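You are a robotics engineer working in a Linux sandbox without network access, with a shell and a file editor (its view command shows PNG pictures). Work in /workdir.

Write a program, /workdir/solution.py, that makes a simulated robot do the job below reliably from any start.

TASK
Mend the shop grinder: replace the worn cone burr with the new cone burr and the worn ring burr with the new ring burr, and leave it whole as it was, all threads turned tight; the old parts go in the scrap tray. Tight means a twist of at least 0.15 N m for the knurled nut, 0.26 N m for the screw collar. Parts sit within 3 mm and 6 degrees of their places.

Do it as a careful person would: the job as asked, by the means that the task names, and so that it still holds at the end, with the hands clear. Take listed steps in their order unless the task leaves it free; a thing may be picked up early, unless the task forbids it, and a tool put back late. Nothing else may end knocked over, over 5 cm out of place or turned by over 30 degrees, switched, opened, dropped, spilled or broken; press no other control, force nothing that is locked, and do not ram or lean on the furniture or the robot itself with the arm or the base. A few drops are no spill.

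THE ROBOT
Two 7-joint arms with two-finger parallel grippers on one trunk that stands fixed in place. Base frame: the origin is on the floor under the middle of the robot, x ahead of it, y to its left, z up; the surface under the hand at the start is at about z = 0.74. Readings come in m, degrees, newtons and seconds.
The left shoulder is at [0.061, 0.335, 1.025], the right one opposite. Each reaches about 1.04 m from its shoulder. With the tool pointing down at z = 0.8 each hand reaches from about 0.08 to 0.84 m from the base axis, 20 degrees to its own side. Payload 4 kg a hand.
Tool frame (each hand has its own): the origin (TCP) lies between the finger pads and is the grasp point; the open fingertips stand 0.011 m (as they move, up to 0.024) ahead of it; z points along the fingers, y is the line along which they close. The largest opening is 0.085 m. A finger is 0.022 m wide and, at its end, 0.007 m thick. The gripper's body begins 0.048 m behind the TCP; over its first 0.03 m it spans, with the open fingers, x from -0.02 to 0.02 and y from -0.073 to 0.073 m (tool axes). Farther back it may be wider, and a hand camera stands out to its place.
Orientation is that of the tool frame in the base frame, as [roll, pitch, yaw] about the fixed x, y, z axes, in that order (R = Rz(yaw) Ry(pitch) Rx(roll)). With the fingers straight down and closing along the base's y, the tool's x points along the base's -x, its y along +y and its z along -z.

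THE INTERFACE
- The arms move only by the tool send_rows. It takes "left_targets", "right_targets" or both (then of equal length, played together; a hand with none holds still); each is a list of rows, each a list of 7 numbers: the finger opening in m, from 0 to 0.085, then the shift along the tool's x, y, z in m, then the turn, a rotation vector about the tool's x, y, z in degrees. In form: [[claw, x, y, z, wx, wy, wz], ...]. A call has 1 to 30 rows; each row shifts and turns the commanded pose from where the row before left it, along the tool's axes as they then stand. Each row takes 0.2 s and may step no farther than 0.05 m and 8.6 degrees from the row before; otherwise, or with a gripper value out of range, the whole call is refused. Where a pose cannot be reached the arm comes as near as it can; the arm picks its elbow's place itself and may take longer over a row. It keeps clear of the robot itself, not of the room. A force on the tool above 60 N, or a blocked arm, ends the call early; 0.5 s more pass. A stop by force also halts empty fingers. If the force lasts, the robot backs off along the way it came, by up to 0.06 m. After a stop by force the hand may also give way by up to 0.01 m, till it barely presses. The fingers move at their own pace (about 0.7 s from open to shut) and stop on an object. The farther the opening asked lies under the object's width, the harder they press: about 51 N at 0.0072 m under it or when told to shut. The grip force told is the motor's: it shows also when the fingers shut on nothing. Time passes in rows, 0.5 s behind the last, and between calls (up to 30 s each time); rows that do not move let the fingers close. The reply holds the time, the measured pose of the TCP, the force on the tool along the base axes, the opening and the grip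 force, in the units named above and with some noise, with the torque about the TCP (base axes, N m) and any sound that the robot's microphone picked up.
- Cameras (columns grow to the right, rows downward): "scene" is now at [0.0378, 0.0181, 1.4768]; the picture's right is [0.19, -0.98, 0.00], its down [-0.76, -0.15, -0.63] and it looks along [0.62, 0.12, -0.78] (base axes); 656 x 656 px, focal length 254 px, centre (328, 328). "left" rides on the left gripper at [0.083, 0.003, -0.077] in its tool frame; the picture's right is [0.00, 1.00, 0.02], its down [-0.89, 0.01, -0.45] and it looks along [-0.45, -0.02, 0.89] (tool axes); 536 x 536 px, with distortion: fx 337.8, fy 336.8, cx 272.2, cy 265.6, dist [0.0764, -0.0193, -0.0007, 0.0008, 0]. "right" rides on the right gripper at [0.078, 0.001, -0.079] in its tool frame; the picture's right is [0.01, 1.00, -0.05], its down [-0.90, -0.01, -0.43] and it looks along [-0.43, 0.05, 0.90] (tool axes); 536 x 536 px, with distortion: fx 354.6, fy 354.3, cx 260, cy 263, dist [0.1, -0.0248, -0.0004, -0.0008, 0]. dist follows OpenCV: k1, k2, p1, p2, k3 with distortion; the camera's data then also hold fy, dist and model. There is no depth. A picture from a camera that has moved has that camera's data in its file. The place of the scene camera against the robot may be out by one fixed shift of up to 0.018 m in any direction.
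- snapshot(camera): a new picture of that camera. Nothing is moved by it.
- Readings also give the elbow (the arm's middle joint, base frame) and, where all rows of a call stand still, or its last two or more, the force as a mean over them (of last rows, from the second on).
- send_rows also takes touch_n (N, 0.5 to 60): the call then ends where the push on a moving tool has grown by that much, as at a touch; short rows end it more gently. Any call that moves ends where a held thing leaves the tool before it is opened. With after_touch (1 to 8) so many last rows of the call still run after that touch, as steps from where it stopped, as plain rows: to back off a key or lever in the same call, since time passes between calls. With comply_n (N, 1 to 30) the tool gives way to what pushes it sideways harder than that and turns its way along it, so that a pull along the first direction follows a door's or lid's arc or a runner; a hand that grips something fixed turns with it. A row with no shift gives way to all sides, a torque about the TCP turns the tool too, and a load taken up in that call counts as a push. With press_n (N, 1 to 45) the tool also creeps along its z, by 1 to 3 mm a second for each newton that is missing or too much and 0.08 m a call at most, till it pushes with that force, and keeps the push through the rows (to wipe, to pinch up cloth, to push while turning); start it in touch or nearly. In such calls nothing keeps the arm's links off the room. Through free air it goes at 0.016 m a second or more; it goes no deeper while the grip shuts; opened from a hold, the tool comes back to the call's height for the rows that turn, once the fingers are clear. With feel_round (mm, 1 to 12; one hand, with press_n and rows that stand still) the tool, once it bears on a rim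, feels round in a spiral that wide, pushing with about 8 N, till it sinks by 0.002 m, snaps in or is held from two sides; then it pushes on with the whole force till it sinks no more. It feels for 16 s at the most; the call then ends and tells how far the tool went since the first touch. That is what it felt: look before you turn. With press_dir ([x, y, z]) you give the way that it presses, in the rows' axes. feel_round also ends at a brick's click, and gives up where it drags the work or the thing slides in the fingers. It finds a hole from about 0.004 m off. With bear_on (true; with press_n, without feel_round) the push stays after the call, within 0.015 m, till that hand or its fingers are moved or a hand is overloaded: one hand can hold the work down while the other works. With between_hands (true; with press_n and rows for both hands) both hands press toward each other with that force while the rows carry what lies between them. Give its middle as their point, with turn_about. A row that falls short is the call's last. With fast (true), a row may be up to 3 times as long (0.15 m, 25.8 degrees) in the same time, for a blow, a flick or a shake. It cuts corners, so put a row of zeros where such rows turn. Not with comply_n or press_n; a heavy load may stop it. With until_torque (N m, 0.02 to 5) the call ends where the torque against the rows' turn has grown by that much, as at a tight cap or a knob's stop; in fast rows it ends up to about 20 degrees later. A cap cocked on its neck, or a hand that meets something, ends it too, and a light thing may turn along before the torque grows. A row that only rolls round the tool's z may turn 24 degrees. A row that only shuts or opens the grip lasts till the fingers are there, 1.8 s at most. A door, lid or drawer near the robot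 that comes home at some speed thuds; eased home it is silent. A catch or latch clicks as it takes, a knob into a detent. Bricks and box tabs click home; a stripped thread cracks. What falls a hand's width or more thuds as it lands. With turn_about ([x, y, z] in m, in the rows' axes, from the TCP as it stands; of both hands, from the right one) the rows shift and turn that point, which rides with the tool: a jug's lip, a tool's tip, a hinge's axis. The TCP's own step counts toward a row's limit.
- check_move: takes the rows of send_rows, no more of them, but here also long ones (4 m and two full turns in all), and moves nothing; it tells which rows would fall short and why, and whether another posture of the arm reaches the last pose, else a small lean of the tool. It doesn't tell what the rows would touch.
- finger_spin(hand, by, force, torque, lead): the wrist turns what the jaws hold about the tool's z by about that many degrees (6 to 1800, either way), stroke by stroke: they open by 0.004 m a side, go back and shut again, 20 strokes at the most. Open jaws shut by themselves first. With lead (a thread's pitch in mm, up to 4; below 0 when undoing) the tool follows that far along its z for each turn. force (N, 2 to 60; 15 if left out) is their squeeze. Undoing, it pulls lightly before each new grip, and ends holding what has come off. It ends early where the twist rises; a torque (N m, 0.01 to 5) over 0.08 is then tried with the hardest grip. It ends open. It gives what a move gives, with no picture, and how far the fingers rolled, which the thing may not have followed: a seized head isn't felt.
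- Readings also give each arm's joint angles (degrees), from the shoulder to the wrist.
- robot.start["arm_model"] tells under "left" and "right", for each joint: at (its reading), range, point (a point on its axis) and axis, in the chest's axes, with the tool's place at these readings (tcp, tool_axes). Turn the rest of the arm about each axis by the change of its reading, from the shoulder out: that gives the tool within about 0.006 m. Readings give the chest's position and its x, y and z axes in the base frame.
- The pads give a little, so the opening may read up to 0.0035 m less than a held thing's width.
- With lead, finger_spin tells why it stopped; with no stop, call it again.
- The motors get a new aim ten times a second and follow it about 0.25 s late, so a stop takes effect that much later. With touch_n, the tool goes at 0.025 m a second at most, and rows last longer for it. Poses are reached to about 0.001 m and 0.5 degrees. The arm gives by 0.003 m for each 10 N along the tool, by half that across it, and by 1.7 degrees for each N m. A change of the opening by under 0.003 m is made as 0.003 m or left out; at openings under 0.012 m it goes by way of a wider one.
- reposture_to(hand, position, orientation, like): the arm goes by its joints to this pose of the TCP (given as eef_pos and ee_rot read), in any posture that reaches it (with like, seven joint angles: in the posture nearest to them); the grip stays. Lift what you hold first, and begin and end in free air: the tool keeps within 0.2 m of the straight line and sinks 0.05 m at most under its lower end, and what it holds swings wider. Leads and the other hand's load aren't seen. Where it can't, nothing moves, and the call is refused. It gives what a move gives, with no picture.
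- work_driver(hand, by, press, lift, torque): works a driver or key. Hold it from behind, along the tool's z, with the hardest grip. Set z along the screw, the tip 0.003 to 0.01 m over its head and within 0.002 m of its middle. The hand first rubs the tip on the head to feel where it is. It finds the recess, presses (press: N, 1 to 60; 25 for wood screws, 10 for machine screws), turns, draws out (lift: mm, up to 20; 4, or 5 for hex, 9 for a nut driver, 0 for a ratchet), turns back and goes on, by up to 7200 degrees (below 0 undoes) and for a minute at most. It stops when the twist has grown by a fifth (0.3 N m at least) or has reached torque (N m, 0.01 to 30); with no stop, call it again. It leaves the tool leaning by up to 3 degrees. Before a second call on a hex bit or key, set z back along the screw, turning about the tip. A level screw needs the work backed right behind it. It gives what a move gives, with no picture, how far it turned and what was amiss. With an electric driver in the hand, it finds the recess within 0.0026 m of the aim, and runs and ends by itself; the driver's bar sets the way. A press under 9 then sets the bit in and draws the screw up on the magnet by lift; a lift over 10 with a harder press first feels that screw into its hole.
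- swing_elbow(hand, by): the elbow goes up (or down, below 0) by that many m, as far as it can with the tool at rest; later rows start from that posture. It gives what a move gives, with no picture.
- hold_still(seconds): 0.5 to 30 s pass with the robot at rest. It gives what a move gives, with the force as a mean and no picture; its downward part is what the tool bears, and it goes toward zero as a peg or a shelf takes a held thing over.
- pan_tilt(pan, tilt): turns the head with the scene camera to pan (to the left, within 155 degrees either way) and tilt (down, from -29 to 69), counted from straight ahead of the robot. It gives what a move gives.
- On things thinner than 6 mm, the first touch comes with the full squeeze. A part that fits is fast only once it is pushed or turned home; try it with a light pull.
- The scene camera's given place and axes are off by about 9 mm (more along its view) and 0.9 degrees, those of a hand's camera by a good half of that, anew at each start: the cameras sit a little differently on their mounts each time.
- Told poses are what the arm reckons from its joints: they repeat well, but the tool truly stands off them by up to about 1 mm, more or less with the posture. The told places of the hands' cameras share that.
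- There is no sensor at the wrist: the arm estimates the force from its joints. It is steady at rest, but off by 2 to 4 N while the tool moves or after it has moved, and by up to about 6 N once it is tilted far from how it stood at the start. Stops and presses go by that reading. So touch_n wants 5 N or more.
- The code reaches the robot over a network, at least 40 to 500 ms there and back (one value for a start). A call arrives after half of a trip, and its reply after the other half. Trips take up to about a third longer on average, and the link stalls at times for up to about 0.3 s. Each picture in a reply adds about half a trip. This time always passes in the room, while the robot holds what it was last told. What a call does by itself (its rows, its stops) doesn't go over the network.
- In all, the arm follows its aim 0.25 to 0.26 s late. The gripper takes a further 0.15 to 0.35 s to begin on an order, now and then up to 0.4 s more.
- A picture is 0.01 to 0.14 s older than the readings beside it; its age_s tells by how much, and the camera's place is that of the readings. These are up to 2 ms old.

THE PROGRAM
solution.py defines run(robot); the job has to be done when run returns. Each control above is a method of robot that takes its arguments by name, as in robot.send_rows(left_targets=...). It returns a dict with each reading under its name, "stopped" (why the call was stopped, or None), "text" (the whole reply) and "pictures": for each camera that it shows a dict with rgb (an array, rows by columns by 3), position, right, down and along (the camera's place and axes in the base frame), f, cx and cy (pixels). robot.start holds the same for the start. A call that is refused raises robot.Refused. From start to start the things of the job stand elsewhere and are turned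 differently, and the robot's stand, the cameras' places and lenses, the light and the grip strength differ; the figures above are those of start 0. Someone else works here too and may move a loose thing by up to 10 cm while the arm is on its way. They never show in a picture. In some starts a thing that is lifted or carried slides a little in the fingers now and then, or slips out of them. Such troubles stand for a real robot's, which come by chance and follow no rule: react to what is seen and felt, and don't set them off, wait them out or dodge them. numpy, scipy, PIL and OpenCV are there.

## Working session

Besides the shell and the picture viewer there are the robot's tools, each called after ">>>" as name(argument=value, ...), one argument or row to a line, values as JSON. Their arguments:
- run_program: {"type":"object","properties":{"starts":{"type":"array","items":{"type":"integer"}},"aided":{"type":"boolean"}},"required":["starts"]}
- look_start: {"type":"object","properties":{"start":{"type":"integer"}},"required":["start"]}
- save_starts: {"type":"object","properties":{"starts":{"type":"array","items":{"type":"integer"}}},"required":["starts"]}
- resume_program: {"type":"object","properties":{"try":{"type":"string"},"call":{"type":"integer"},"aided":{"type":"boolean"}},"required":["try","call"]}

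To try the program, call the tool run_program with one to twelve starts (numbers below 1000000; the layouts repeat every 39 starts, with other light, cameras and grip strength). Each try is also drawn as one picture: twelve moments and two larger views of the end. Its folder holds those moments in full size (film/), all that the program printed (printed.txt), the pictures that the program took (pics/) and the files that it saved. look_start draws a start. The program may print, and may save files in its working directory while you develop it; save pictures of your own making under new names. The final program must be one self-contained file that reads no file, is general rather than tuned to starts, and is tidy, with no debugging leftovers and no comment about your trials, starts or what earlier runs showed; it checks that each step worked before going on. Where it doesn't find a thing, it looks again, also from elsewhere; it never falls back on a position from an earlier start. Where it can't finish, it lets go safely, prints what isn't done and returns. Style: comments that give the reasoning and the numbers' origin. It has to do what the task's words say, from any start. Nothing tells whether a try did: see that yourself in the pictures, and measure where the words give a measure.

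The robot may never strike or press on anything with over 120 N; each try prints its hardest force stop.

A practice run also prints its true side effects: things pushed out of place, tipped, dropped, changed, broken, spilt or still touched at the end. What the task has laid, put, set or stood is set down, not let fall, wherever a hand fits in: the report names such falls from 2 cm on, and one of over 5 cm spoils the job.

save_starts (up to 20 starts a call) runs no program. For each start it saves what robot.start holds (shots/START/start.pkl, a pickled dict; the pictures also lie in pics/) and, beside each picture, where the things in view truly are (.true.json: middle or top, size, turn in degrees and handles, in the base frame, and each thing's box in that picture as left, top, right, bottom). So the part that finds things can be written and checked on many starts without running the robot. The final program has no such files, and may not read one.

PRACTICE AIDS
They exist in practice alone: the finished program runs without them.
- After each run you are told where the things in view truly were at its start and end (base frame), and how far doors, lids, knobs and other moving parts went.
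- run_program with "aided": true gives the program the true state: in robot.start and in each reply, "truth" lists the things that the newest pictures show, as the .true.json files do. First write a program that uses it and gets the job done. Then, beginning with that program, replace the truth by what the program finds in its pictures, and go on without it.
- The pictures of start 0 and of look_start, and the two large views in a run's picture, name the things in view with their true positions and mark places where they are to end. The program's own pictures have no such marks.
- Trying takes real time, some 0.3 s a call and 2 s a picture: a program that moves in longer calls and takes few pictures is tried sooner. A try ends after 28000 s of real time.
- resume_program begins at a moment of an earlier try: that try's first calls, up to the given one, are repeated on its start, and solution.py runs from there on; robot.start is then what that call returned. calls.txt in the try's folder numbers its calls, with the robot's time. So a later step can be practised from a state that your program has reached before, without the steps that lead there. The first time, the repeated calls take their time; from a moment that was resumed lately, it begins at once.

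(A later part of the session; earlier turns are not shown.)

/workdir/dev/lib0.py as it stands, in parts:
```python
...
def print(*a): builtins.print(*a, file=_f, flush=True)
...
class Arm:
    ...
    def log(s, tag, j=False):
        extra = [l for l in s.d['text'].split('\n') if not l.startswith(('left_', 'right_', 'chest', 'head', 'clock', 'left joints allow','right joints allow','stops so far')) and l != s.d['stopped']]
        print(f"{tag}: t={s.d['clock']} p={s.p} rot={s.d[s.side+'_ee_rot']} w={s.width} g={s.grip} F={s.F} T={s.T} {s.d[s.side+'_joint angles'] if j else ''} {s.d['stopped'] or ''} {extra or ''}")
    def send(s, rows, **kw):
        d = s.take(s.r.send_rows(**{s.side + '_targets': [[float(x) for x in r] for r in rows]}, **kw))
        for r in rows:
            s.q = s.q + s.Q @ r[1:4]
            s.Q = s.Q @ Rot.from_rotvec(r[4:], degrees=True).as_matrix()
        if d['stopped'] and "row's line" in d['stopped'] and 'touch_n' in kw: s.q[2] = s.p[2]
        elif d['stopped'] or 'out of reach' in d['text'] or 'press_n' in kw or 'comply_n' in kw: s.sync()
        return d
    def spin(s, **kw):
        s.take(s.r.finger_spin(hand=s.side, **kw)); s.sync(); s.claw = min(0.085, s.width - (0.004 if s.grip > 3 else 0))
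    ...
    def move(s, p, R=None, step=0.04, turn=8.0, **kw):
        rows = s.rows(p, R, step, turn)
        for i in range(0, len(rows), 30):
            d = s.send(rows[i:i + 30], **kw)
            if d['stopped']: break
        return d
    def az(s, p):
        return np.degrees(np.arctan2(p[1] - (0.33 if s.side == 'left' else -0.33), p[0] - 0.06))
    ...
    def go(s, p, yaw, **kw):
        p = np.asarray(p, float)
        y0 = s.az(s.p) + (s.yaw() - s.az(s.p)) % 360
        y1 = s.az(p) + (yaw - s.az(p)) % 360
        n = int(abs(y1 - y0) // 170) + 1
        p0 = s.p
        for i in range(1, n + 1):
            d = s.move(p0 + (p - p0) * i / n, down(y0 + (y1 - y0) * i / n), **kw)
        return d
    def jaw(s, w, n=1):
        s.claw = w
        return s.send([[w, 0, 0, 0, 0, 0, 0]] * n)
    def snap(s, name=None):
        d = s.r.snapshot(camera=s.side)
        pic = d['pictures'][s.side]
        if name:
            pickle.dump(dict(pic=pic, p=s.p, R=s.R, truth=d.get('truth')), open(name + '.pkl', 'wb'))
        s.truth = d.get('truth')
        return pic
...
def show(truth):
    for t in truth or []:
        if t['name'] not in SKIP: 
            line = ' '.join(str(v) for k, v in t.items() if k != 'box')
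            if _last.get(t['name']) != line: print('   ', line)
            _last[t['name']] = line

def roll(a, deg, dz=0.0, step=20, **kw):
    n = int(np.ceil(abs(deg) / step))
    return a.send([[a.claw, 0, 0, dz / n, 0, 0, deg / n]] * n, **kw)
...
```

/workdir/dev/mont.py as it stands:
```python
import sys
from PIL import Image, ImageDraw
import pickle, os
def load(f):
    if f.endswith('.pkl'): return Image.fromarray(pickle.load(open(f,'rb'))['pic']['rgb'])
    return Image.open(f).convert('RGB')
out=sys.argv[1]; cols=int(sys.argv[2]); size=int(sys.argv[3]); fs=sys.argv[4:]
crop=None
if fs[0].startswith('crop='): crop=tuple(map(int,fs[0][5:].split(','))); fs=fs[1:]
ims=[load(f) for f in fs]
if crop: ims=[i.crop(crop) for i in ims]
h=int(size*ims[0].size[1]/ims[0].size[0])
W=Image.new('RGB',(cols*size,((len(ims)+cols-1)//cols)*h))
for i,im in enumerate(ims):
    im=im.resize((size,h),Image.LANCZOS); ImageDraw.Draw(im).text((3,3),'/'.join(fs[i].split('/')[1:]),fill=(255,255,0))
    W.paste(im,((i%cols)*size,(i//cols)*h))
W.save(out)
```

```bash
cd /workdir; r=$(ls -d runs/* | tail -1); cat $r/log.txt
```

```text
start 32.5 120 [25.0, 39.9, 5.8, 53.5, -3.6, 86.6, 39.7] [0.3071, 0.2211, 1.3471] [0. 0. 0.]
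-8 34.4 168 [29.9, 40.2, 17.2, 53.6, -10.8, 87.5, -4.0] [0.3, 0.1991, 1.3451] [-0.2  0.3  0.7]
-8 36.9 216 [33.9, 40.8, 26.6, 54.0, -16.9, 88.3, -48.4] [0.2939, 0.18, 1.3409] [-0.7  0.3  1.2]
-8 38.7 264 [38.4, 42.3, 38.0, 54.4, -24.3, 89.8, -92.3] [0.2887, 0.1579, 1.3331] [-0.4  0.8  1.2]
-8 40.4 312 [41.7, 44.1, 47.0, 54.5, -30.4, 91.6, -137.1] [0.286, 0.1379, 1.324] [-0.3  0.3  0.7]
+8 42.4 264 [37.6, 42.0, 36.2, 54.3, -23.2, 89.5, -92.8] [0.2891, 0.162, 1.3351] [-0.4  1.3  1.4]
+8 44.1 216 [33.9, 40.9, 26.9, 53.9, -17.2, 88.5, -48.1] [0.2941, 0.1801, 1.3411] [-0.5  1.1  1.3]
+8 45.9 168 [29.3, 40.0, 15.9, 53.7, -10.1, 87.4, -4.0] [0.2999, 0.202, 1.3458] [-0.7  1.3  1.4]
+8 47.6 120 [25.6, 39.6, 7.3, 53.7, -4.6, 86.7, 40.4] [0.3049, 0.2189, 1.348] [-0.6  1.5  1.7]
+8 49.4 72 [20.9, 40.0, -3.7, 53.4, 2.7, 86.6, 84.5] [0.3141, 0.2389, 1.3468] [-0.1  1.1  0. ]
+8 51.2 24 [16.2, 40.7, -14.6, 53.1, 9.7, 87.0, 128.6] [0.324, 0.259, 1.3451] [-0.1  1.8  1.2]
-8 53.1 72 [21.2, 39.9, -2.9, 53.3, 1.9, 86.7, 84.5] [0.314, 0.238, 1.348] [-0.6  0.3  1.4]
-8 55.1 120 [25.3, 39.8, 6.6, 53.4, -4.0, 86.9, 40.1] [0.3061, 0.219, 1.3481] [-0.7  0.8  1.6]
-24 56.3 168 [40.3, 43.3, 43.5, 54.5, -28.3, 91.0, 5.8] [0.2871, 0.1461, 1.328] [-1.   0.4  1. ]
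-24 57.6 216 [43.9, 45.6, 54.2, 55.0, -35.5, 93.2, -38.2] [0.285, 0.1249, 1.315] [-0.8  0.8  1. ]
-24 59.0 264 [46.9, 48.7, 64.9, 55.1, -43.1, 96.5, -82.3] [0.2851, 0.102, 1.2982] [-0.5  1.   1.1]
-24 60.4 312 [49.1, 52.4, 75.8, 55.4, -51.4, 100.4, -126.5] [0.289, 0.0819, 1.2761] [-0.6  0.7  1.1]
+24 61.6 264 [39.9, 43.1, 42.3, 54.4, -27.3, 90.7, -90.2] [0.2879, 0.1489, 1.3288] [-0.3  0.9  1.3]
+24 62.8 216 [25.1, 39.9, 6.1, 53.2, -3.7, 87.1, -56.0] [0.3071, 0.2201, 1.347] [-0.1  1.   1.8]
+24 64.1 168 [10.4, 43.0, -29.7, 52.3, 20.0, 88.9, -21.2] [0.3411, 0.2852, 1.335] [-0.2  1.5  1.2]
+24 65.3 120 [1.8, 49.6, -58.2, 52.2, 40.8, 94.4, 16.3] [0.377, 0.3279, 1.301] [-0.3  1.3  1.7]
+24 66.7 72 [0.3, 52.6, -67.2, 52.0, 47.9, 97.4, 61.1] [0.3909, 0.3379, 1.2849] [-0.4  0.9  1.5]
+24 68.1 24 [-0.9, 56.6, -77.8, 52.0, 56.7, 101.5, 105.6] [0.408, 0.3458, 1.2619] [-0.4  0.8  0.7]
-24 69.3 72 [5.5, 46.1, -44.4, 51.8, 30.3, 91.5, 69.2] [0.3591, 0.308, 1.3199] [0.  1.2 1.9]
-24 70.7 120 [18.7, 40.5, -9.0, 52.7, 6.0, 87.2, 34.2] [0.32, 0.248, 1.3452] [-0.2  0.4  1.4]
-180 74.1 300 [44.1, 45.7, 54.6, 54.9, -35.7, 93.2, -122.2] [0.2839, 0.123, 1.315] [-0.3  0.7  1.4]
still 75.7 300 [44.1, 45.7, 54.4, 54.9, -35.6, 93.2, -121.9] [0.285, 0.1239, 1.3151] [-0.4  0.7  1.1]
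swing 77.3 300 [34.9, 41.0, 28.8, 54.3, -18.2, 88.3, -131.5] [0.292, 0.1758, 1.341] [-0.4  0.7  1.3]
sw: t=77.3 p=[0.5996 0.1063 1.0209] rot=[179.7, 0.0, 119.7] w=0.0852 g=0.1 F=[-0.2  0.2  1.1] T=[ 0.01 -0.06 -0.06]   ['left hand out of reach, approached as far as the arm can: row 1']
+270 82.3 30 [1.4, 50.8, -61.3, 51.8, 43.2, 95.7, 105.1] [0.3821, 0.331, 1.295] [-0.6  0.9  1.4]
swing 84.5 30 [13.7, 41.6, -20.8, 52.5, 13.7, 87.9, 120.1] [0.3309, 0.27, 1.3408] [-0.5  0.8  1.1]
-270 fast 89.6 300 [42.9, 44.9, 50.6, 54.6, -32.9, 92.5, -123.6] [0.2859, 0.1311, 1.3191] [-0.6  0.4  1.1]
+270 fast 94.4 30 [4.3, 47.1, -48.6, 52.1, 33.5, 92.2, 109.7] [0.3649, 0.3149, 1.3149] [-0.7  1.   0.6]
-120 slow 101.0 150 [12.5, 42.1, -24.1, 52.4, 16.0, 88.2, -1.1] [0.3351, 0.275, 1.3389] [-0.1  0.5  0.9]
-120 slow 107.5 270 [23.8, 39.9, 3.1, 53.3, -1.9, 86.9, -111.2] [0.3091, 0.2261, 1.3479] [-0.6  0.8  1. ]
```

```bash
cd /workdir; python3 - <<'E'
s=open('dev/lib0.py').read()
s=s[:s.index("def roll(")]+'''def roll(a, deg, dz=0.0, step=9, **kw):
    n = int(np.ceil(abs(deg) / step))
    rows = [[a.claw, 0, 0, dz / n, 0, 0, deg / n]] * n
    for i in range(0, n, 30):
        d = a.send(rows[i:i+30], **kw)
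        if d['stopped']: break
    return d
def tr(a): show(a.d.get('truth'))
def unscrew(a, w, n, pitch):
    a.go(a.q, a.az(a.q)+45)
    for i in range(n):
        a.jaw(w-0.008)
        roll(a,-270,-pitch*.75)
        z=a.p[2]; q=a.q.copy()
        a.move(q+Z*0.003); a.log('pull',1); tr(a)
        if a.p[2]-z>0.002: return True
        a.move(q)
        a.jaw(w+0.012); roll(a,270)
'''
s=s.replace("p0 = s.p\n","p0 = s.q\n")
open('dev/lib0.py','w').write(s)
E
cat > dev/p4.py <<'E'
def run(robot):
    a = Arm(robot, 'left')
    G = np.array([0.6,0.106,0])
    a.go(G+Z*0.906,120)
    if not unscrew(a,0.052,14,0.00075): return
    a.move(G+Z*0.97,step=0.005); a.log('up'); a.snap('a0'); show(a.truth)
    P=np.array([0.46,0.2,0])
    a.go(P+Z*0.97,160); a.move(P+Z*0.80); a.move(P+Z*0.78,touch_n=6); a.log('set',1)
    a.jaw(0.07); a.move(P+Z*0.85); a.jaw(0.085); a.snap('a1'); show(a.truth)
    a.move(P+Z*0.95); R=a.Q
    a.move(G+Z*0.935-R[:,0]*0.06); a.snap('a2'); show(a.truth)
    a.move(G+Z*0.92); a.snap('a3')
    a.go(G+Z*0.92,280); a.snap('a4')
    a.go(G+Z*0.92,40); a.snap('a5')
E
cat dev/lib0.py dev/p4.py > solution.py
```

```text
(no output)
```

>>> resume_program(
  try="006_start0",
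  call=50,
  aided=true,
)

```text
start 0: the program ran to its end; ended at 266 s after 67 calls; force stops 0; side effects: none; picture: runs/009_start0/film.png
truly, at the start (base frame, m): new cone burr middle [0.427, -0.076, 0.752], turned 128.0 degrees; new ring burr middle [0.537, -0.068, 0.751], turned 138.0 degrees; bean hopper middle [0.6, 0.106, 0.939], turned -98.0 degrees; hopper lid middle [0.6, 0.106, 0.992], turned -98.0 degrees; screw collar middle [0.6, 0.106, 0.88], turned -98.0 degrees; scrap tray top [0.73, 0.3, 0.743], turned -81.0 degrees; outlet gate middle [0.414, -0.195, 0.782], turned -134.0 degrees; slotted block middle [0.414, -0.195, 0.751], turned -134.0 degrees; white bush middle [0.523, -0.228, 0.753], turned -120.0 degrees
truly, at the end (base frame, m): new cone burr middle [0.427, -0.076, 0.752], turned 128.0 degrees; new ring burr middle [0.537, -0.068, 0.751], turned 138.0 degrees; spacer ring middle [0.6, 0.106, 0.883], turned -98.0 degrees; bean hopper middle [0.621, 0.251, 0.783], turned -97.0 degrees; finger guard middle [0.621, 0.251, 0.782], turned -98.0 degrees; hopper lid middle [0.521, 0.32, 0.755], turned -98.0 degrees; knurled nut middle [0.6, 0.106, 0.895], turned -98.0 degrees; screw collar middle [0.46, 0.199, 0.764], turned 130.0 degrees; worn cone burr middle [0.6, 0.106, 0.867], turned -98.0 degrees; worn ring burr middle [0.6, 0.106, 0.866], turned -98.0 degrees; scrap tray top [0.73, 0.3, 0.743], turned -81.0 degrees; scrap tray middle [0.73, 0.3, 0.754], turned -81.0 degrees; leaflet middle [0.877, -0.03, 0.872], turned -93.0 degrees; outlet gate middle [0.414, -0.195, 0.782], turned -134.0 degrees; white bush middle [0.523, -0.228, 0.753], turned -120.0 degrees; star knob middle [0.66, -0.244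, 0.755], turned -58.0 degrees
```

```bash
cd /workdir; r=$(ls -d runs/* | tail -1); tail -n +9 $r/log.txt | cut -c1-190; tail -2 $r/calls.txt; python3 dev/mont.py pics/a.png 3 600 $r/a*.pkl
```

```text
    worn cone burr [0.6, 0.106, 0.867] [0.03, 0.03, 0.024] -98.0 0 [0.855, 0.879]
    worn ring burr [0.6, 0.106, 0.866] [0.045, 0.046, 0.022] -98.0 0 [0.855, 0.877]
pull: t=128.6 p=[0.5994 0.1055 0.9074] rot=[-179.7, 0.0, 112.7] w=0.0513 g=43.6 F=[ 3.9 -2.1 -3. ] T=[-0.15  0.26 -0.13] [40.3, 47.0, 37.5, 68.0, -27.8, 73.8, -116.9]  
    screw collar [0.6, 0.106, 0.882] [0.06, 0.06, 0.048] 84.0 0 [0.858, 0.906]
pull: t=145.5 p=[0.5994 0.1053 0.9071] rot=[-179.8, 0.1, 112.7] w=0.0513 g=39.1 F=[ 0.5 -1.3 -3.3] T=[-0.01 -0.36 -0.07] [40.8, 47.2, 38.6, 68.2, -28.7, 73.9, -116.3]  
    screw collar [0.6, 0.106, 0.882] [0.06, 0.06, 0.048] -7.0 0 [0.858, 0.907]
pull: t=163.6 p=[0.5993 0.1054 0.9065] rot=[-179.7, 0.0, 112.4] w=0.0513 g=39.9 F=[ 0.5  0.  -4. ] T=[-0.11 -0.11  0.05] [40.4, 47.2, 37.8, 68.0, -28.1, 73.8, -116.5]  
    screw collar [0.6, 0.106, 0.883] [0.06, 0.06, 0.048] -97.0 0 [0.859, 0.907]
pull: t=180.6 p=[0.5993 0.1052 0.907 ] rot=[-179.8, 0.1, 112.9] w=0.0513 g=39.3 F=[ 1.  -2.4 -2.8] T=[-0.11 -0.06 -0.07] [40.5, 47.0, 37.8, 68.2, -28.1, 73.6, -116.9]  
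    screw collar [0.6, 0.106, 0.884] [0.06, 0.06, 0.048] 173.0 0 [0.86, 0.908]
pull: t=198.0 p=[0.5994 0.1056 0.9071] rot=[-179.8, 0.1, 112.8] w=0.0513 g=39.6 F=[-0.3 -1.  -3.9] T=[-0.03 -0.35 -0.01] [40.4, 47.0, 37.6, 68.2, -27.9, 73.6, -116.9]  
    screw collar [0.6, 0.106, 0.884] [0.06, 0.06, 0.048] 83.0 0 [0.86, 0.908]
pull: t=215.8 p=[0.5993 0.1062 0.9087] rot=[-179.8, -0.1, 112.5] w=0.0513 g=40.0 F=[-0.9  0.  -0.3] T=[-0.06 -0.24 -0.08] [40.5, 47.1, 38.0, 67.9, -28.0, 74.0, -116.6]  
    screw collar [0.6, 0.106, 0.886] [0.06, 0.06, 0.048] -7.0 0 [0.862, 0.91]
pull: t=233.6 p=[0.5993 0.1058 0.9093] rot=[179.9, 0.0, 112.7] w=0.0513 g=39.2 F=[-0.2  1.8 -1.5] T=[-0.21 -0.07 -0.04] [40.7, 46.8, 38.0, 68.3, -27.9, 73.6, -116.8]  
    screw collar [0.6, 0.106, 0.888] [0.06, 0.06, 0.048] -97.0 0 [0.864, 0.912]
up: t=237.3 p=[0.5988 0.1058 0.9646] rot=[179.9, 0.0, 112.7] w=0.0513 g=39.6 F=[-1.5  0.8 -1.6] T=[-0.11 -0.28 -0.11]   
    screw collar [0.6, 0.106, 0.943] [0.06, 0.06, 0.048] -97.0 0 [0.919, 0.967]
set: t=245.1 p=[0.4588 0.1989 0.7852] rot=[180.0, -0.1, -19.6] w=0.0513 g=39.7 F=[-1.2  0.6 -0.4] T=[-0.08 -0.15 -0.09] [23.6, 36.9, 8.0, 111.3, -9.0, 32.3, 10.0] stopped in row 1 (left hand
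    screw collar [0.46, 0.199, 0.764] [0.06, 0.06, 0.048] 130.0 0 [0.74, 0.788]
116 265.5 s send_rows
117 265.6 s snapshot
```

View /workdir/pics/a.png

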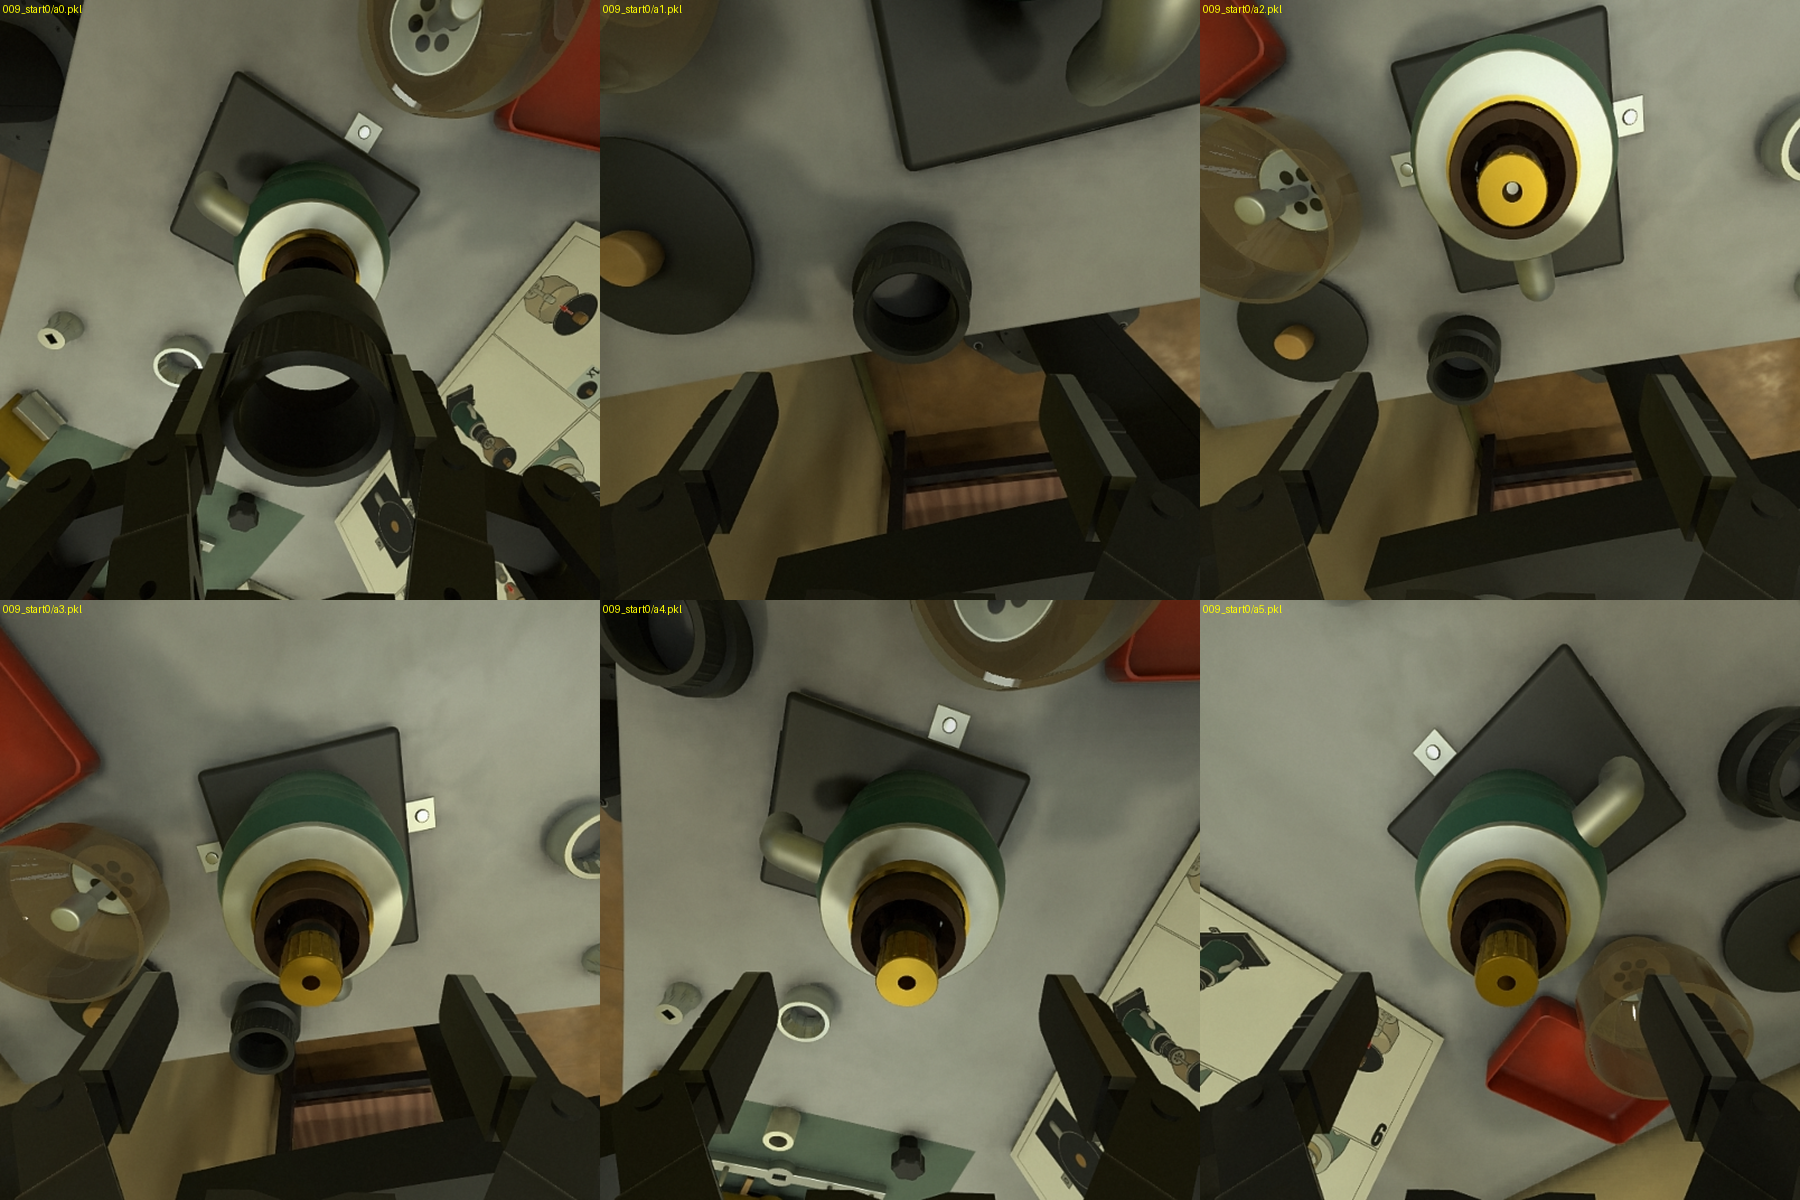

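```bash
cd /workdir; cat > dev/p6.py <<'E'
def run(robot):
    a = Arm(robot, 'left'); tr(a); print('----')
    G = np.array([0.5995,0.1057,0])
    def e(tag): print(tag, np.round(a.q*1000,1), np.round((a.p-a.q)*1000,1), a.F, a.d['stopped'] or '')
    a.go(G+Z*0.92,160); e('at')
    for i in range(6): a.move(a.q+[0.0003,0,0]); e('x+')
    for i in range(6): a.move(a.q-[0.0003,0,0]); e('x-')
    a.jaw(0.06); a.move(G+Z*0.888); e('down'); a.jaw(0.037); a.log('ring'); a.move(G+Z*0.95,step=0.005); a.log('up'); a.snap('a0'); tr(a)
    T=np.array([0.735,0.27,0])
    a.move(T+Z*0.95); a.move(T+Z*0.79); a.move(T+Z*0.77,touch_n=6); a.log('set',1); a.jaw(0.058); a.move(T+Z*0.85); a.snap('a1'); tr(a); a.move(T+Z*0.95)
    a.claw=0.035; a.move(G+Z*0.95); a.snap('a2'); a.move(G+Z*0.913); e('nut'); a.jaw(0.012); a.log('nut')
    for i in range(5): a.move(a.q+Z*0.001); e('z+')
    for i in range(5): a.move(a.q-Z*0.001); e('z-')
    a.jaw(0.035); e('open')
    if not unscrew(a,0.021,20,0.00075): return
    a.move(G+Z*0.95,step=0.005); a.log('up'); a.snap('a3'); tr(a)
    P=np.array([0.47,0.09,0])
    a.go(P+Z*0.95,110); a.move(P+Z*0.78); a.move(P+Z*0.755,touch_n=6); a.log('set',1); a.jaw(0.04); a.move(P+Z*0.82); a.snap('a4'); tr(a); a.move(P+Z*0.95)
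    a.go(G+Z*0.95,160); a.jaw(0.085); a.move(G+Z*0.92); a.snap('a5'); tr(a)
E
cat dev/lib0.py dev/p6.py > solution.py
```

```text
(no output)
```

>>> resume_program(
  try="009_start0",
  call=117,
  aided=true,
)

```text
start 0: the program ran to its end; ended at 482 s after 106 calls; force stops 0; side effects: none; picture: runs/010_start0/film.png
truly, at the start (base frame, m): new cone burr middle [0.427, -0.076, 0.752], turned 128.0 degrees; new ring burr middle [0.537, -0.068, 0.751], turned 138.0 degrees; bean hopper middle [0.6, 0.106, 0.939], turned -98.0 degrees; hopper lid middle [0.6, 0.106, 0.992], turned -98.0 degrees; screw collar middle [0.6, 0.106, 0.88], turned -98.0 degrees; scrap tray top [0.73, 0.3, 0.743], turned -81.0 degrees; outlet gate middle [0.414, -0.195, 0.782], turned -134.0 degrees; slotted block middle [0.414, -0.195, 0.751], turned -134.0 degrees; white bush middle [0.523, -0.228, 0.753], turned -120.0 degrees
truly, at the end (base frame, m): new cone burr middle [0.427, -0.076, 0.752], turned 128.0 degrees; new ring burr middle [0.537, -0.068, 0.751], turned 138.0 degrees; spacer ring middle [0.6, 0.106, 0.883], turned -98.0 degrees; bean hopper middle [0.621, 0.251, 0.783], turned -97.0 degrees; finger guard middle [0.621, 0.251, 0.782], turned -98.0 degrees; hopper lid middle [0.521, 0.32, 0.755], turned -98.0 degrees; knurled nut middle [0.468, 0.089, 0.748], turned -3.0 degrees; screw collar middle [0.46, 0.199, 0.764], turned 130.0 degrees; worn cone burr middle [0.6, 0.106, 0.867], turned -98.0 degrees; worn ring burr middle [0.735, 0.272, 0.755], turned -98.0 degrees; scrap tray middle [0.73, 0.3, 0.754], turned -81.0 degrees; leaflet middle [0.877, -0.03, 0.872], turned -93.0 degrees; outlet gate middle [0.414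, -0.195, 0.782], turned -134.0 degrees; white bush middle [0.523, -0.228, 0.753], turned -120.0 degrees; star knob middle [0.66, -0.244, 0.755], turned -58.0 degrees; slotted block middle [0.414, -0.195, 0.751], turned -134.0 degrees
```

```bash
cd /workdir; r=$(ls -d runs/* | tail -1); sed -n '/----/,$p' $r/log.txt | cut -c1-150; tail -2 $r/calls.txt; python3 dev/mont.py pics/a.png 3 600 $r/a*.pkl
```

```text
----
at [599.5 105.7 920. ] [-0.5 -0.7  1.1] [-0.3  0.9 -1.2] 
x+ [599.8 105.7 920. ] [-0.7 -0.3  1. ] [-0.3  0.9 -1.2] 
x+ [600.1 105.7 920. ] [ 0.1 -0.   1.1] [0.1 1.3 0.1] 
x+ [600.4 105.7 920. ] [-0.2 -0.   1. ] [0.  1.3 0. ] 
x+ [600.7 105.7 920. ] [-0.5 -0.1  1.1] [0.  1.3 0.1] 
x+ [601.  105.7 920. ] [-0.8 -0.   1. ] [0.  1.3 0.1] 
x+ [601.3 105.7 920. ] [-0.3  0.1  0.9] [-0.3 -0.1 -0.6] 
x- [601.  105.7 920. ] [-0.1 -0.   0.9] [-0.3 -0.1 -0.6] 
x- [600.7 105.7 920. ] [-0.7 -0.1  1.2] [-1.1  0.1  0. ] 
x- [600.4 105.7 920. ] [-0.3 -0.   1.3] [-1.2  0.1  0. ] 
x- [600.1 105.7 920. ] [-0.  -0.   1.2] [-1.2  0.1  0. ] 
x- [599.8 105.7 920. ] [-1.  -0.4  0.7] [-1.  -0.2 -0.1] 
x- [599.5 105.7 920. ] [-0.2 -0.2  0.7] [-1.2  0.4 -0.4] 
down [599.5 105.7 888. ] [-0.2 -0.4  1.3] [-1.1  1.2 -1.6] 
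ring: t=281.9 p=[0.5992 0.1055 0.8884] rot=[-179.9, 0.5, -20.0] w=0.0459 g=42.1 F=[-0.5  1.3 -1.6] T=[-0.23 -0.1  -0.04]   
up: t=285.0 p=[0.5994 0.1056 0.9513] rot=[-179.9, 0.4, -20.0] w=0.0459 g=42.0 F=[-0.8  0.4 -1.9] T=[ 0.05 -0.08 -0.08]   
    worn ring burr [0.6, 0.106, 0.929] [0.045, 0.046, 0.022] -98.0 0 [0.918, 0.94]
set: t=290.2 p=[0.7342 0.2711 0.7766] rot=[180.0, 0.3, -19.9] w=0.0459 g=41.9 F=[ 0.1  0.1 -1.1] T=[-0.03  0.01 -0.09] [7.5, 65.8, 8.0, 44.9, -7.7, 69
    worn ring burr [0.735, 0.272, 0.755] [0.045, 0.046, 0.022] -98.0 0 [0.743, 0.766]
nut [599.5 105.7 913. ] [-0.5 -0.3 -0.5] [-1.4  0.1 -0.5] 
nut: t=298.5 p=[0.5989 0.1056 0.9129] rot=[-179.9, 0.3, -19.9] w=0.0207 g=50.7 F=[-1.2 -0.2  0.1] T=[ 0.05 -0.25 -0.04]   
z+ [599.5 105.7 914. ] [-0.6 -0.1 -1.1] [-0.4 -0.9 -2.9] 
z+ [599.5 105.7 915. ] [-0.6 -0.1 -2.1] [-0.4 -0.9 -5.7] 
z+ [599.5 105.7 916. ] [-0.6 -0.1 -3.1] [-0.4 -1.  -8.7] 
z+ [599.5 105.7 917. ] [-0.6 -0.1 -4.1] [ -0.5  -0.9 -10.4] 
z+ [599.5 105.7 918. ] [-0.6 -0.1 -5.1] [ -0.3  -1.1 -12.1] 
z- [599.5 105.7 917. ] [-0.6 -0.1 -4.1] [ -0.9  -0.9 -10.7] 
z- [599.5 105.7 916. ] [-0.6 -0.1 -3.1] [-1.2 -0.7 -9. ] 
z- [599.5 105.7 915. ] [-0.6 -0.1 -2.1] [-1.8 -0.5 -7.2] 
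z- [599.5 105.7 914. ] [-0.6 -0.1 -1.1] [-2.  -0.3 -5.2] 
z- [599.5 105.7 913. ] [-0.6 -0.1 -0.1] [-2.2 -0.2 -2.4] 
open [599.5 105.7 913. ] [-0.6 -0.2 -0.2] [-0.4 -0.4 -0.3] 
pull: t=322.1 p=[0.5995 0.1053 0.9136] rot=[-179.8, 0.0, 112.8] w=0.0195 g=37.3 F=[ 1.1 -2.5 -2.3] T=[-0.09 -0.31 -0.09] [40.8, 47.0, 38.8, 67.4, -28.
    knurled nut [0.6, 0.106, 0.896] [0.021, 0.021, 0.017] 180.0 0 [0.887, 0.904]
pull: t=339.9 p=[0.5992 0.1055 0.9133] rot=[-179.7, 0.0, 112.7] w=0.0195 g=39.3 F=[ 0.7 -2.  -2.4] T=[-0.08 -0.29 -0.07] [40.7, 47.0, 38.8, 67.4, -28.
    knurled nut [0.6, 0.106, 0.896] [0.021, 0.021, 0.017] 90.0 0 [0.888, 0.905]
pull: t=356.8 p=[0.5993 0.1052 0.9136] rot=[-179.8, 0.0, 112.7] w=0.0195 g=39.4 F=[ 0.9 -1.6 -1.8] T=[-0.27 -0.3  -0.08] [40.3, 46.7, 37.6, 67.4, -27.
    knurled nut [0.6, 0.106, 0.897] [0.021, 0.021, 0.017] 0.0 0 [0.889, 0.905]
pull: t=374.0 p=[0.5991 0.1059 0.9133] rot=[-179.8, -0.1, 112.6] w=0.0195 g=39.6 F=[-0.2  0.5 -4.9] T=[-0.08 -0.25 -0.04] [40.3, 46.7, 37.6, 67.5, -27
    knurled nut [0.6, 0.106, 0.898] [0.021, 0.021, 0.017] -90.0 0 [0.889, 0.906]
pull: t=391.8 p=[0.5993 0.1052 0.9136] rot=[-179.8, -0.2, 112.7] w=0.0195 g=39.9 F=[ 1.9 -1.7 -2.7] T=[-0.33 -0.11 -0.11] [40.4, 46.8, 37.7, 67.2, -27
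    knurled nut [0.6, 0.106, 0.898] [0.021, 0.021, 0.017] -180.0 0 [0.89, 0.907]
pull: t=409.5 p=[0.5995 0.1049 0.9132] rot=[-179.9, 0.1, 112.9] w=0.0195 g=40.1 F=[ 2.1 -3.3 -4. ] T=[ 0.   -0.06 -0.1 ] [40.8, 46.8, 38.7, 67.7, -28.
    knurled nut [0.6, 0.106, 0.899] [0.021, 0.021, 0.017] 90.0 0 [0.891, 0.907]
pull: t=428.8 p=[0.5994 0.1058 0.9151] rot=[-179.9, -0.2, 112.5] w=0.0195 g=40.3 F=[-0.9  0.1 -1.2] T=[ 0.02 -0.17 -0.12] [40.7, 46.8, 38.5, 67.2, -27
    knurled nut [0.6, 0.106, 0.902] [0.021, 0.021, 0.017] 0.0 0 [0.894, 0.911]
pull: t=446.2 p=[0.5991 0.1057 0.915 ] rot=[-179.6, -0.2, 112.7] w=0.0195 g=39.7 F=[-0.7  0.8 -0.6] T=[-0.23 -0.16 -0.02] [40.6, 46.9, 38.5, 67.1, -28
    knurled nut [0.6, 0.106, 0.901] [0.021, 0.021, 0.017] -90.0 1 [0.893, 0.91]
pull: t=463.4 p=[0.599  0.1054 0.9154] rot=[180.0, -0.1, 112.6] w=0.0195 g=39.3 F=[-1.2 -0.5 -3. ] T=[ 0.13 -0.23 -0.06] [40.9, 46.7, 38.7, 67.6, -28.
    knurled nut [0.599, 0.106, 0.903] [0.021, 0.021, 0.017] -180.0 0 [0.894, 0.911]
up: t=465.1 p=[0.5988 0.1055 0.9445] rot=[180.0, -0.1, 112.6] w=0.0195 g=39.8 F=[-0.8  0.7 -2.1] T=[-0.15 -0.1  -0.05]   
    knurled nut [0.599, 0.106, 0.932] [0.021, 0.021, 0.017] -180.0 0 [0.923, 0.94]
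set: t=474.1 p=[0.4672 0.0889 0.765 ] rot=[-179.3, 0.4, -69.8] w=0.0195 g=39.2 F=[-4.3 -0.2  1.1] T=[ 0.07 -0.43  0.01] [29.3, 43.6, -2.5, 100.8, 4.2,
    knurled nut [0.468, 0.089, 0.748] [0.021, 0.021, 0.017] -3.0 0 [0.74, 0.756]
222 482.3 s send_rows
223 482.4 s snapshot
```

View /workdir/pics/a.png

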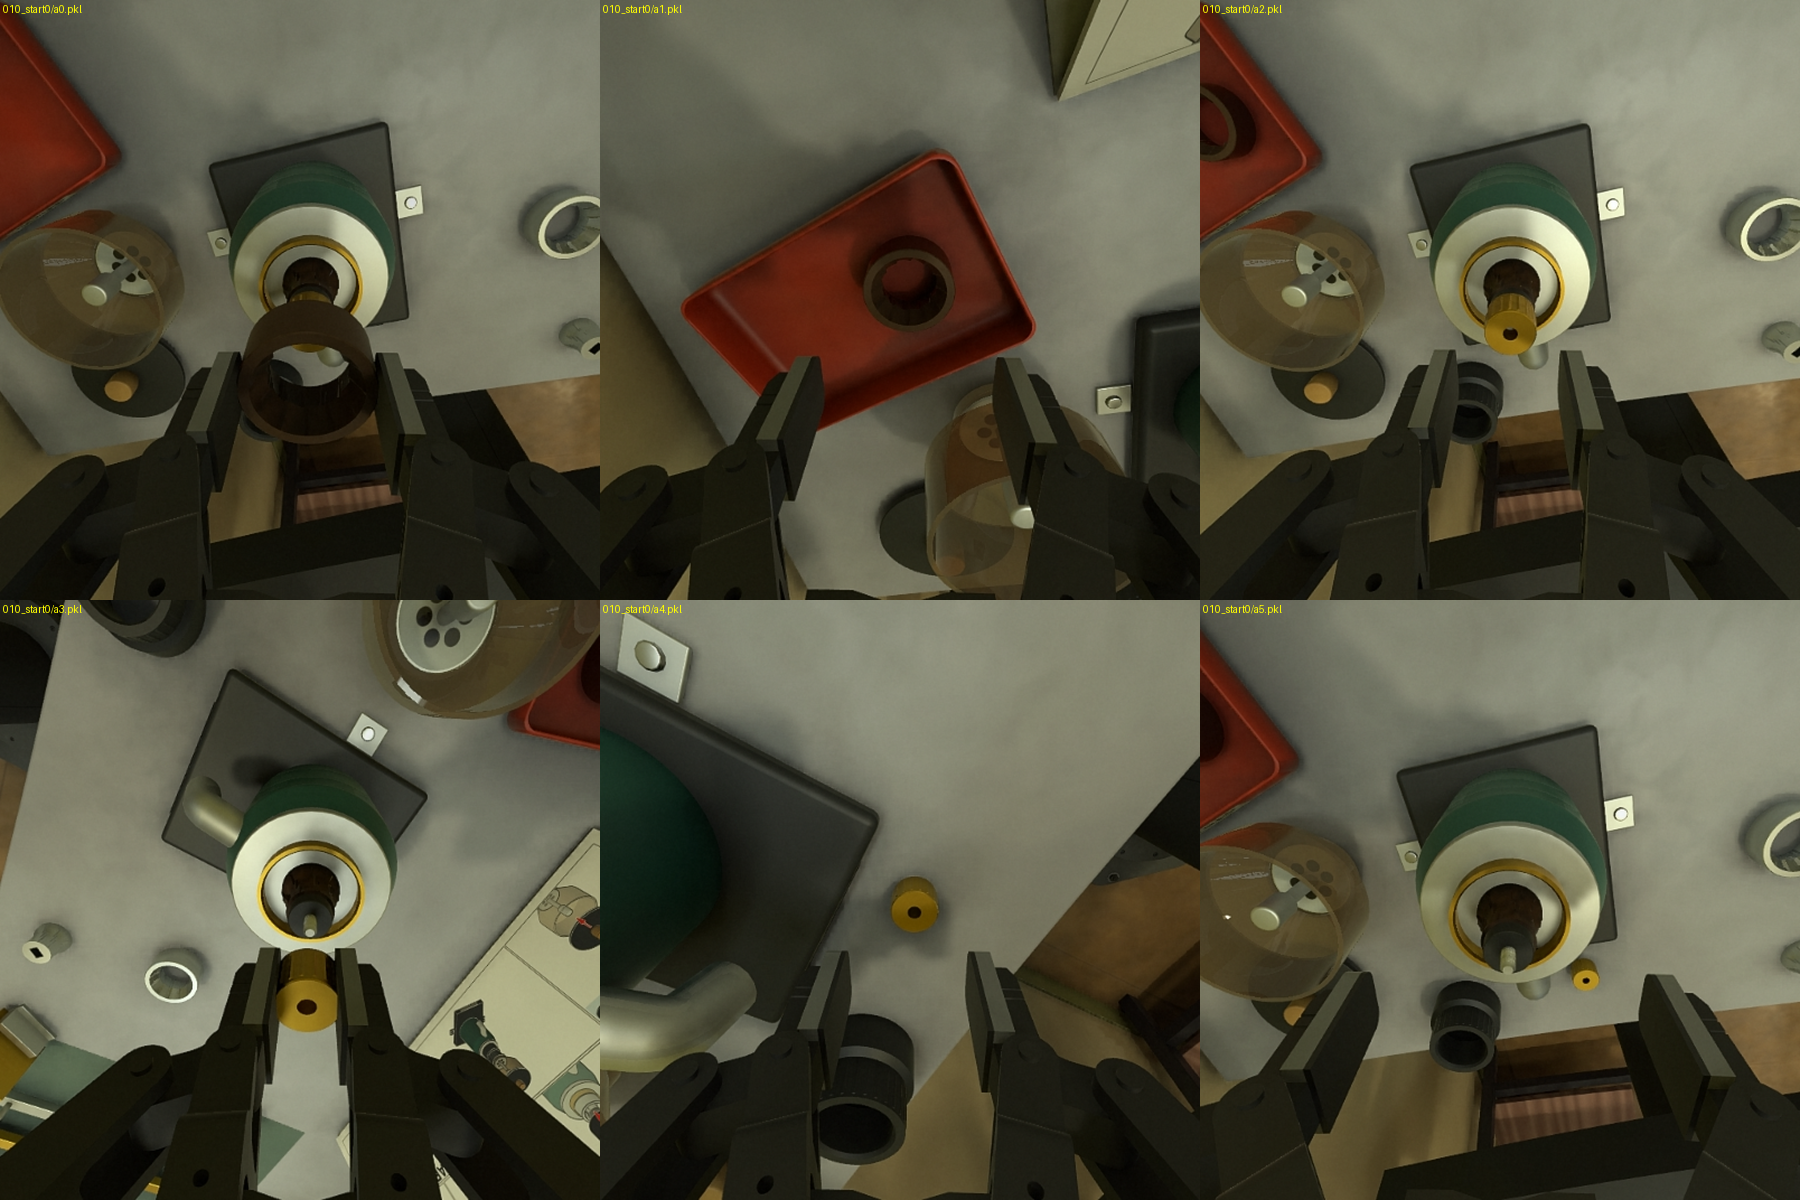

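```bash
cd /workdir; python3 - <<'E'
s=open('dev/lib0.py').read()
s=s.replace("""    def send(s, rows, **kw):
""","""    def send(s, rows, **kw):
        out = []; q, Q = s.q, s.Q; u, U = s.q, s.Q
        for r in rows:
            q = q + Q @ r[1:4]; Q = Q @ Rot.from_rotvec(r[4:], degrees=True).as_matrix()
            dp = np.round(U.T @ (q - u), 4); dw = np.round(Rot.from_matrix(U.T @ Q).as_rotvec(degrees=True), 2)
            u = u + U @ dp; U = U @ Rot.from_rotvec(dw, degrees=True).as_matrix()
            out.append([r[0], *dp, *dw])
        rows = out
""")
s=s.replace("def roll(a, deg, dz=0.0, step=9,","def roll(a, deg, dz=0.0, step=8.5,")
open('dev/lib0.py','w').write(s)
E
cat > dev/p7.py <<'E'
def th(a,name):
    return [t for t in a.d['truth'] if t['name']==name][0]
def run(robot):
    a = Arm(robot, 'left'); tr(a); print('----')
    G = np.array([0.5995,0.1057,0])
    a.jaw(0.035); a.move(G+Z*0.9045); a.log('at'); a.jaw(0.012); a.log('spacer'); a.move(G+Z*0.95,step=0.005); a.log('up'); a.snap('a0'); tr(a)
    P=np.array([0.46,0.03,0])
    a.go(P+Z*0.95,110); a.move(P+Z*0.78); a.move(P+Z*0.755,touch_n=6); a.log('set'); a.jaw(0.04); a.move(P+Z*0.82); a.snap('a1'); tr(a); a.move(P+Z*0.95)
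    a.go(G+Z*0.95,172); a.jaw(0.085); a.move(G+Z*0.91); a.snap('a2'); a.jaw(0.04); a.move(G+Z*0.892); a.jaw(0.012); a.log('cone')
    for d in (3,3,-6,-3,-3,6): roll(a,d); a.log('twist'); tr(a)
    a.move(G+Z*0.95,step=0.005); a.log('up'); a.snap('a3'); tr(a)
    T=np.array([0.725,0.33,0])
    a.move(T+Z*0.95); a.move(T+Z*0.795); a.move(T+Z*0.77,touch_n=6); a.log('set'); a.jaw(0.045); a.move(T+Z*0.95); tr(a)
    a.jaw(0.085); a.move(G+Z*0.95); a.move(G+Z*0.90); a.snap('a4'); tr(a)
    a.move(G+Z*0.93); a.move(G+Z*0.93-a.Q[:,0]*0.07); a.move(G+Z*0.90-a.Q[:,0]*0.07); a.snap('a5'); a.move(a.q+Z*0.05)
    C=np.array([0.427,-0.076,0])
    a.go(C+Z*0.95,128); a.move(C+Z*0.80); a.snap('a6'); a.jaw(0.045); a.move(C+Z*0.777); a.jaw(0.012); a.log('new'); tr(a); a.move(C+Z*0.95); a.go(G+Z*0.95,172); a.move(G+Z*0.94); a.snap('a7'); a.log('over',1); tr(a)
E
cat dev/lib0.py dev/p7.py > solution.py
```

```text
(no output)
```

>>> resume_program(
  try="010_start0",
  call=223,
  aided=true,
)

```text
start 0: the program ran to its end; ended at 541 s after 51 calls; force stops 0; side effects: gr cone is still touched; picture: runs/011_start0/film.png
truly, at the start (base frame, m): new cone burr middle [0.427, -0.076, 0.752], turned 128.0 degrees; new ring burr middle [0.537, -0.068, 0.751], turned 138.0 degrees; bean hopper middle [0.6, 0.106, 0.939], turned -98.0 degrees; hopper lid middle [0.6, 0.106, 0.992], turned -98.0 degrees; screw collar middle [0.6, 0.106, 0.88], turned -98.0 degrees; scrap tray top [0.73, 0.3, 0.743], turned -81.0 degrees; outlet gate middle [0.414, -0.195, 0.782], turned -134.0 degrees; slotted block middle [0.414, -0.195, 0.751], turned -134.0 degrees; white bush middle [0.523, -0.228, 0.753], turned -120.0 degrees
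truly, at the end (base frame, m): new cone burr middle [0.599, 0.107, 0.916], turned 172.0 degrees; new ring burr middle [0.537, -0.068, 0.751], turned 138.0 degrees; spacer ring middle [0.461, 0.029, 0.743], turned -146.0 degrees; bean hopper middle [0.621, 0.251, 0.783], turned -97.0 degrees; finger guard middle [0.621, 0.251, 0.782], turned -98.0 degrees; hopper lid middle [0.521, 0.32, 0.755], turned -98.0 degrees; knurled nut middle [0.468, 0.089, 0.748], turned -3.0 degrees; screw collar middle [0.46, 0.199, 0.764], turned 130.0 degrees; worn cone burr middle [0.726, 0.331, 0.755], turned -99.0 degrees; worn ring burr middle [0.735, 0.272, 0.755], turned -98.0 degrees; scrap tray middle [0.73, 0.3, 0.754], turned -81.0 degrees; leaflet middle [0.877, -0.03, 0.872], turned -93.0 degrees; outlet gate middle [0.414, -0.195, 0.782], turned -134.0 degrees; white bush middle [0.523, -0.228, 0.753], turned -120.0 degrees; star knob middle [0.66, -0.244, 0.755], turned -58.0 degrees; slotted block middle [0.414, -0.195, 0.751], turned -134.0 degrees
```

```bash
cd /workdir; r=$(ls -d runs/* | tail -1); sed -n '/----/,$p' $r/log.txt | cut -c1-150; tail -2 $r/calls.txt; python3 dev/mont.py pics/a.png 4 500 crop=130,130,430,430 $r/a*.pkl
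```

```text
----
at: t=484.5 p=[0.5992 0.106  0.9052] rot=[-180.0, 0.4, -19.8] w=0.0351 g=0.1 F=[-2.2  0.1 -0.9] T=[ 0.01 -0.22 -0.07]   
spacer: t=486.2 p=[0.5991 0.1058 0.9042] rot=[-180.0, 0.5, -19.8] w=0.0189 g=39.3 F=[-2.6 -0.5 -0.9] T=[ 0.03 -0.3  -0.14]   
up: t=488.8 p=[0.5995 0.1062 0.95  ] rot=[-180.0, 0.5, -19.8] w=0.0189 g=39.5 F=[-1.2  1.2 -1.8] T=[-0.1  -0.15 -0.04]   
    spacer ring [0.6, 0.106, 0.929] [0.019, 0.019, 0.007] -97.0 0 [0.925, 0.933]
set: t=494.1 p=[0.4599 0.0299 0.7644] rot=[-179.5, -0.1, -69.9] w=0.0189 g=39.1 F=[-1.4  0.8 -1.5] T=[-0.18 -0.3  -0.1 ]  stopped in row 1 (left hand)
    spacer ring [0.461, 0.029, 0.743] [0.019, 0.019, 0.007] -146.0 0 [0.74, 0.747]
cone: t=506.1 p=[0.5994 0.1057 0.8927] rot=[-179.9, -0.3, -8.0] w=0.0219 g=42.6 F=[-0.4  1.1 -0.7] T=[-0.09 -0.11 -0.08]   
twist: t=506.8 p=[0.5994 0.1055 0.8927] rot=[-179.9, -0.3, -10.9] w=0.0219 g=42.7 F=[-0.4  0.2  0.2] T=[-0.01 -0.05 -0.1 ]   
    worn cone burr [0.6, 0.106, 0.867] [0.03, 0.03, 0.024] -101.0 0 [0.855, 0.879]
twist: t=507.6 p=[0.5994 0.1054 0.8927] rot=[-179.9, -0.3, -13.7] w=0.0219 g=43.1 F=[-1.4 -0.4 -0.4] T=[ 0.09 -0.14  0.12]   
    worn cone burr [0.6, 0.106, 0.867] [0.03, 0.03, 0.024] -103.0 0 [0.855, 0.879]
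twist: t=508.4 p=[0.5996 0.1057 0.8927] rot=[-179.9, -0.3, -7.9] w=0.0219 g=42.7 F=[-0.6  0.2 -0.8] T=[ 0.05 -0.03 -0.12]   
    worn cone burr [0.6, 0.106, 0.867] [0.03, 0.03, 0.024] -97.0 0 [0.855, 0.879]
twist: t=509.1 p=[0.5995 0.1056 0.8927] rot=[-179.9, -0.3, -5.0] w=0.0219 g=42.8 F=[-0.6  0.1  0.2] T=[ 0.08 -0.02 -0.09]   
    worn cone burr [0.6, 0.106, 0.867] [0.03, 0.03, 0.024] -94.0 0 [0.855, 0.879]
twist: t=509.9 p=[0.5996 0.1056 0.8927] rot=[180.0, -0.3, -2.1] w=0.0219 g=42.5 F=[-0.5  0.9  0. ] T=[-0.08 -0.17 -0.34]   
    worn cone burr [0.6, 0.106, 0.867] [0.03, 0.03, 0.024] -93.0 0 [0.855, 0.879]
twist: t=510.6 p=[0.5994 0.1054 0.8927] rot=[-180.0, -0.3, -8.0] w=0.0219 g=42.9 F=[ 0.1  0.1 -0.8] T=[ 0.02  0.05 -0.1 ]   
    worn cone burr [0.6, 0.106, 0.867] [0.03, 0.03, 0.024] -99.0 0 [0.855, 0.879]
up: t=513.6 p=[0.5991 0.106  0.9507] rot=[-180.0, -0.3, -8.0] w=0.0219 g=42.3 F=[-1.8  0.8 -1.5] T=[-0.02 -0.18 -0.07]   
    worn cone burr [0.599, 0.106, 0.926] [0.03, 0.03, 0.024] -99.0 0 [0.913, 0.938]
set: t=518.7 p=[0.7255 0.3302 0.7807] rot=[180.0, -0.4, -8.0] w=0.0219 g=42.7 F=[-0.1  0.4  0. ] T=[ 0.05 -0.04 -0.08]  stopped in row 1 (left hand): 
    worn cone burr [0.726, 0.331, 0.755] [0.03, 0.03, 0.024] -99.0 0 [0.743, 0.768]
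new: t=536.6 p=[ 0.428  -0.0761  0.7752] rot=[-179.7, 0.0, -52.2] w=0.0219 g=45.4 F=[-1.2  0.7  0.4] T=[-0.05 -0.18  0.04]   
    new cone burr [0.428, -0.075, 0.752] [0.03, 0.03, 0.024] 128.0 0 [0.74, 0.764]
over: t=540.9 p=[0.5993 0.1063 0.939 ] rot=[180.0, -0.4, -8.2] w=0.0219 g=45.6 F=[-1.3 -0.3 -1.8] T=[ 0.01 -0.26 -0.09] [26.1, 41.8, 7.5, 65.0, -5.1, 
    new cone burr [0.599, 0.107, 0.916] [0.03, 0.03, 0.024] 172.0 1 [0.904, 0.928]
273 540.9 s send_rows
274 540.9 s snapshot
```

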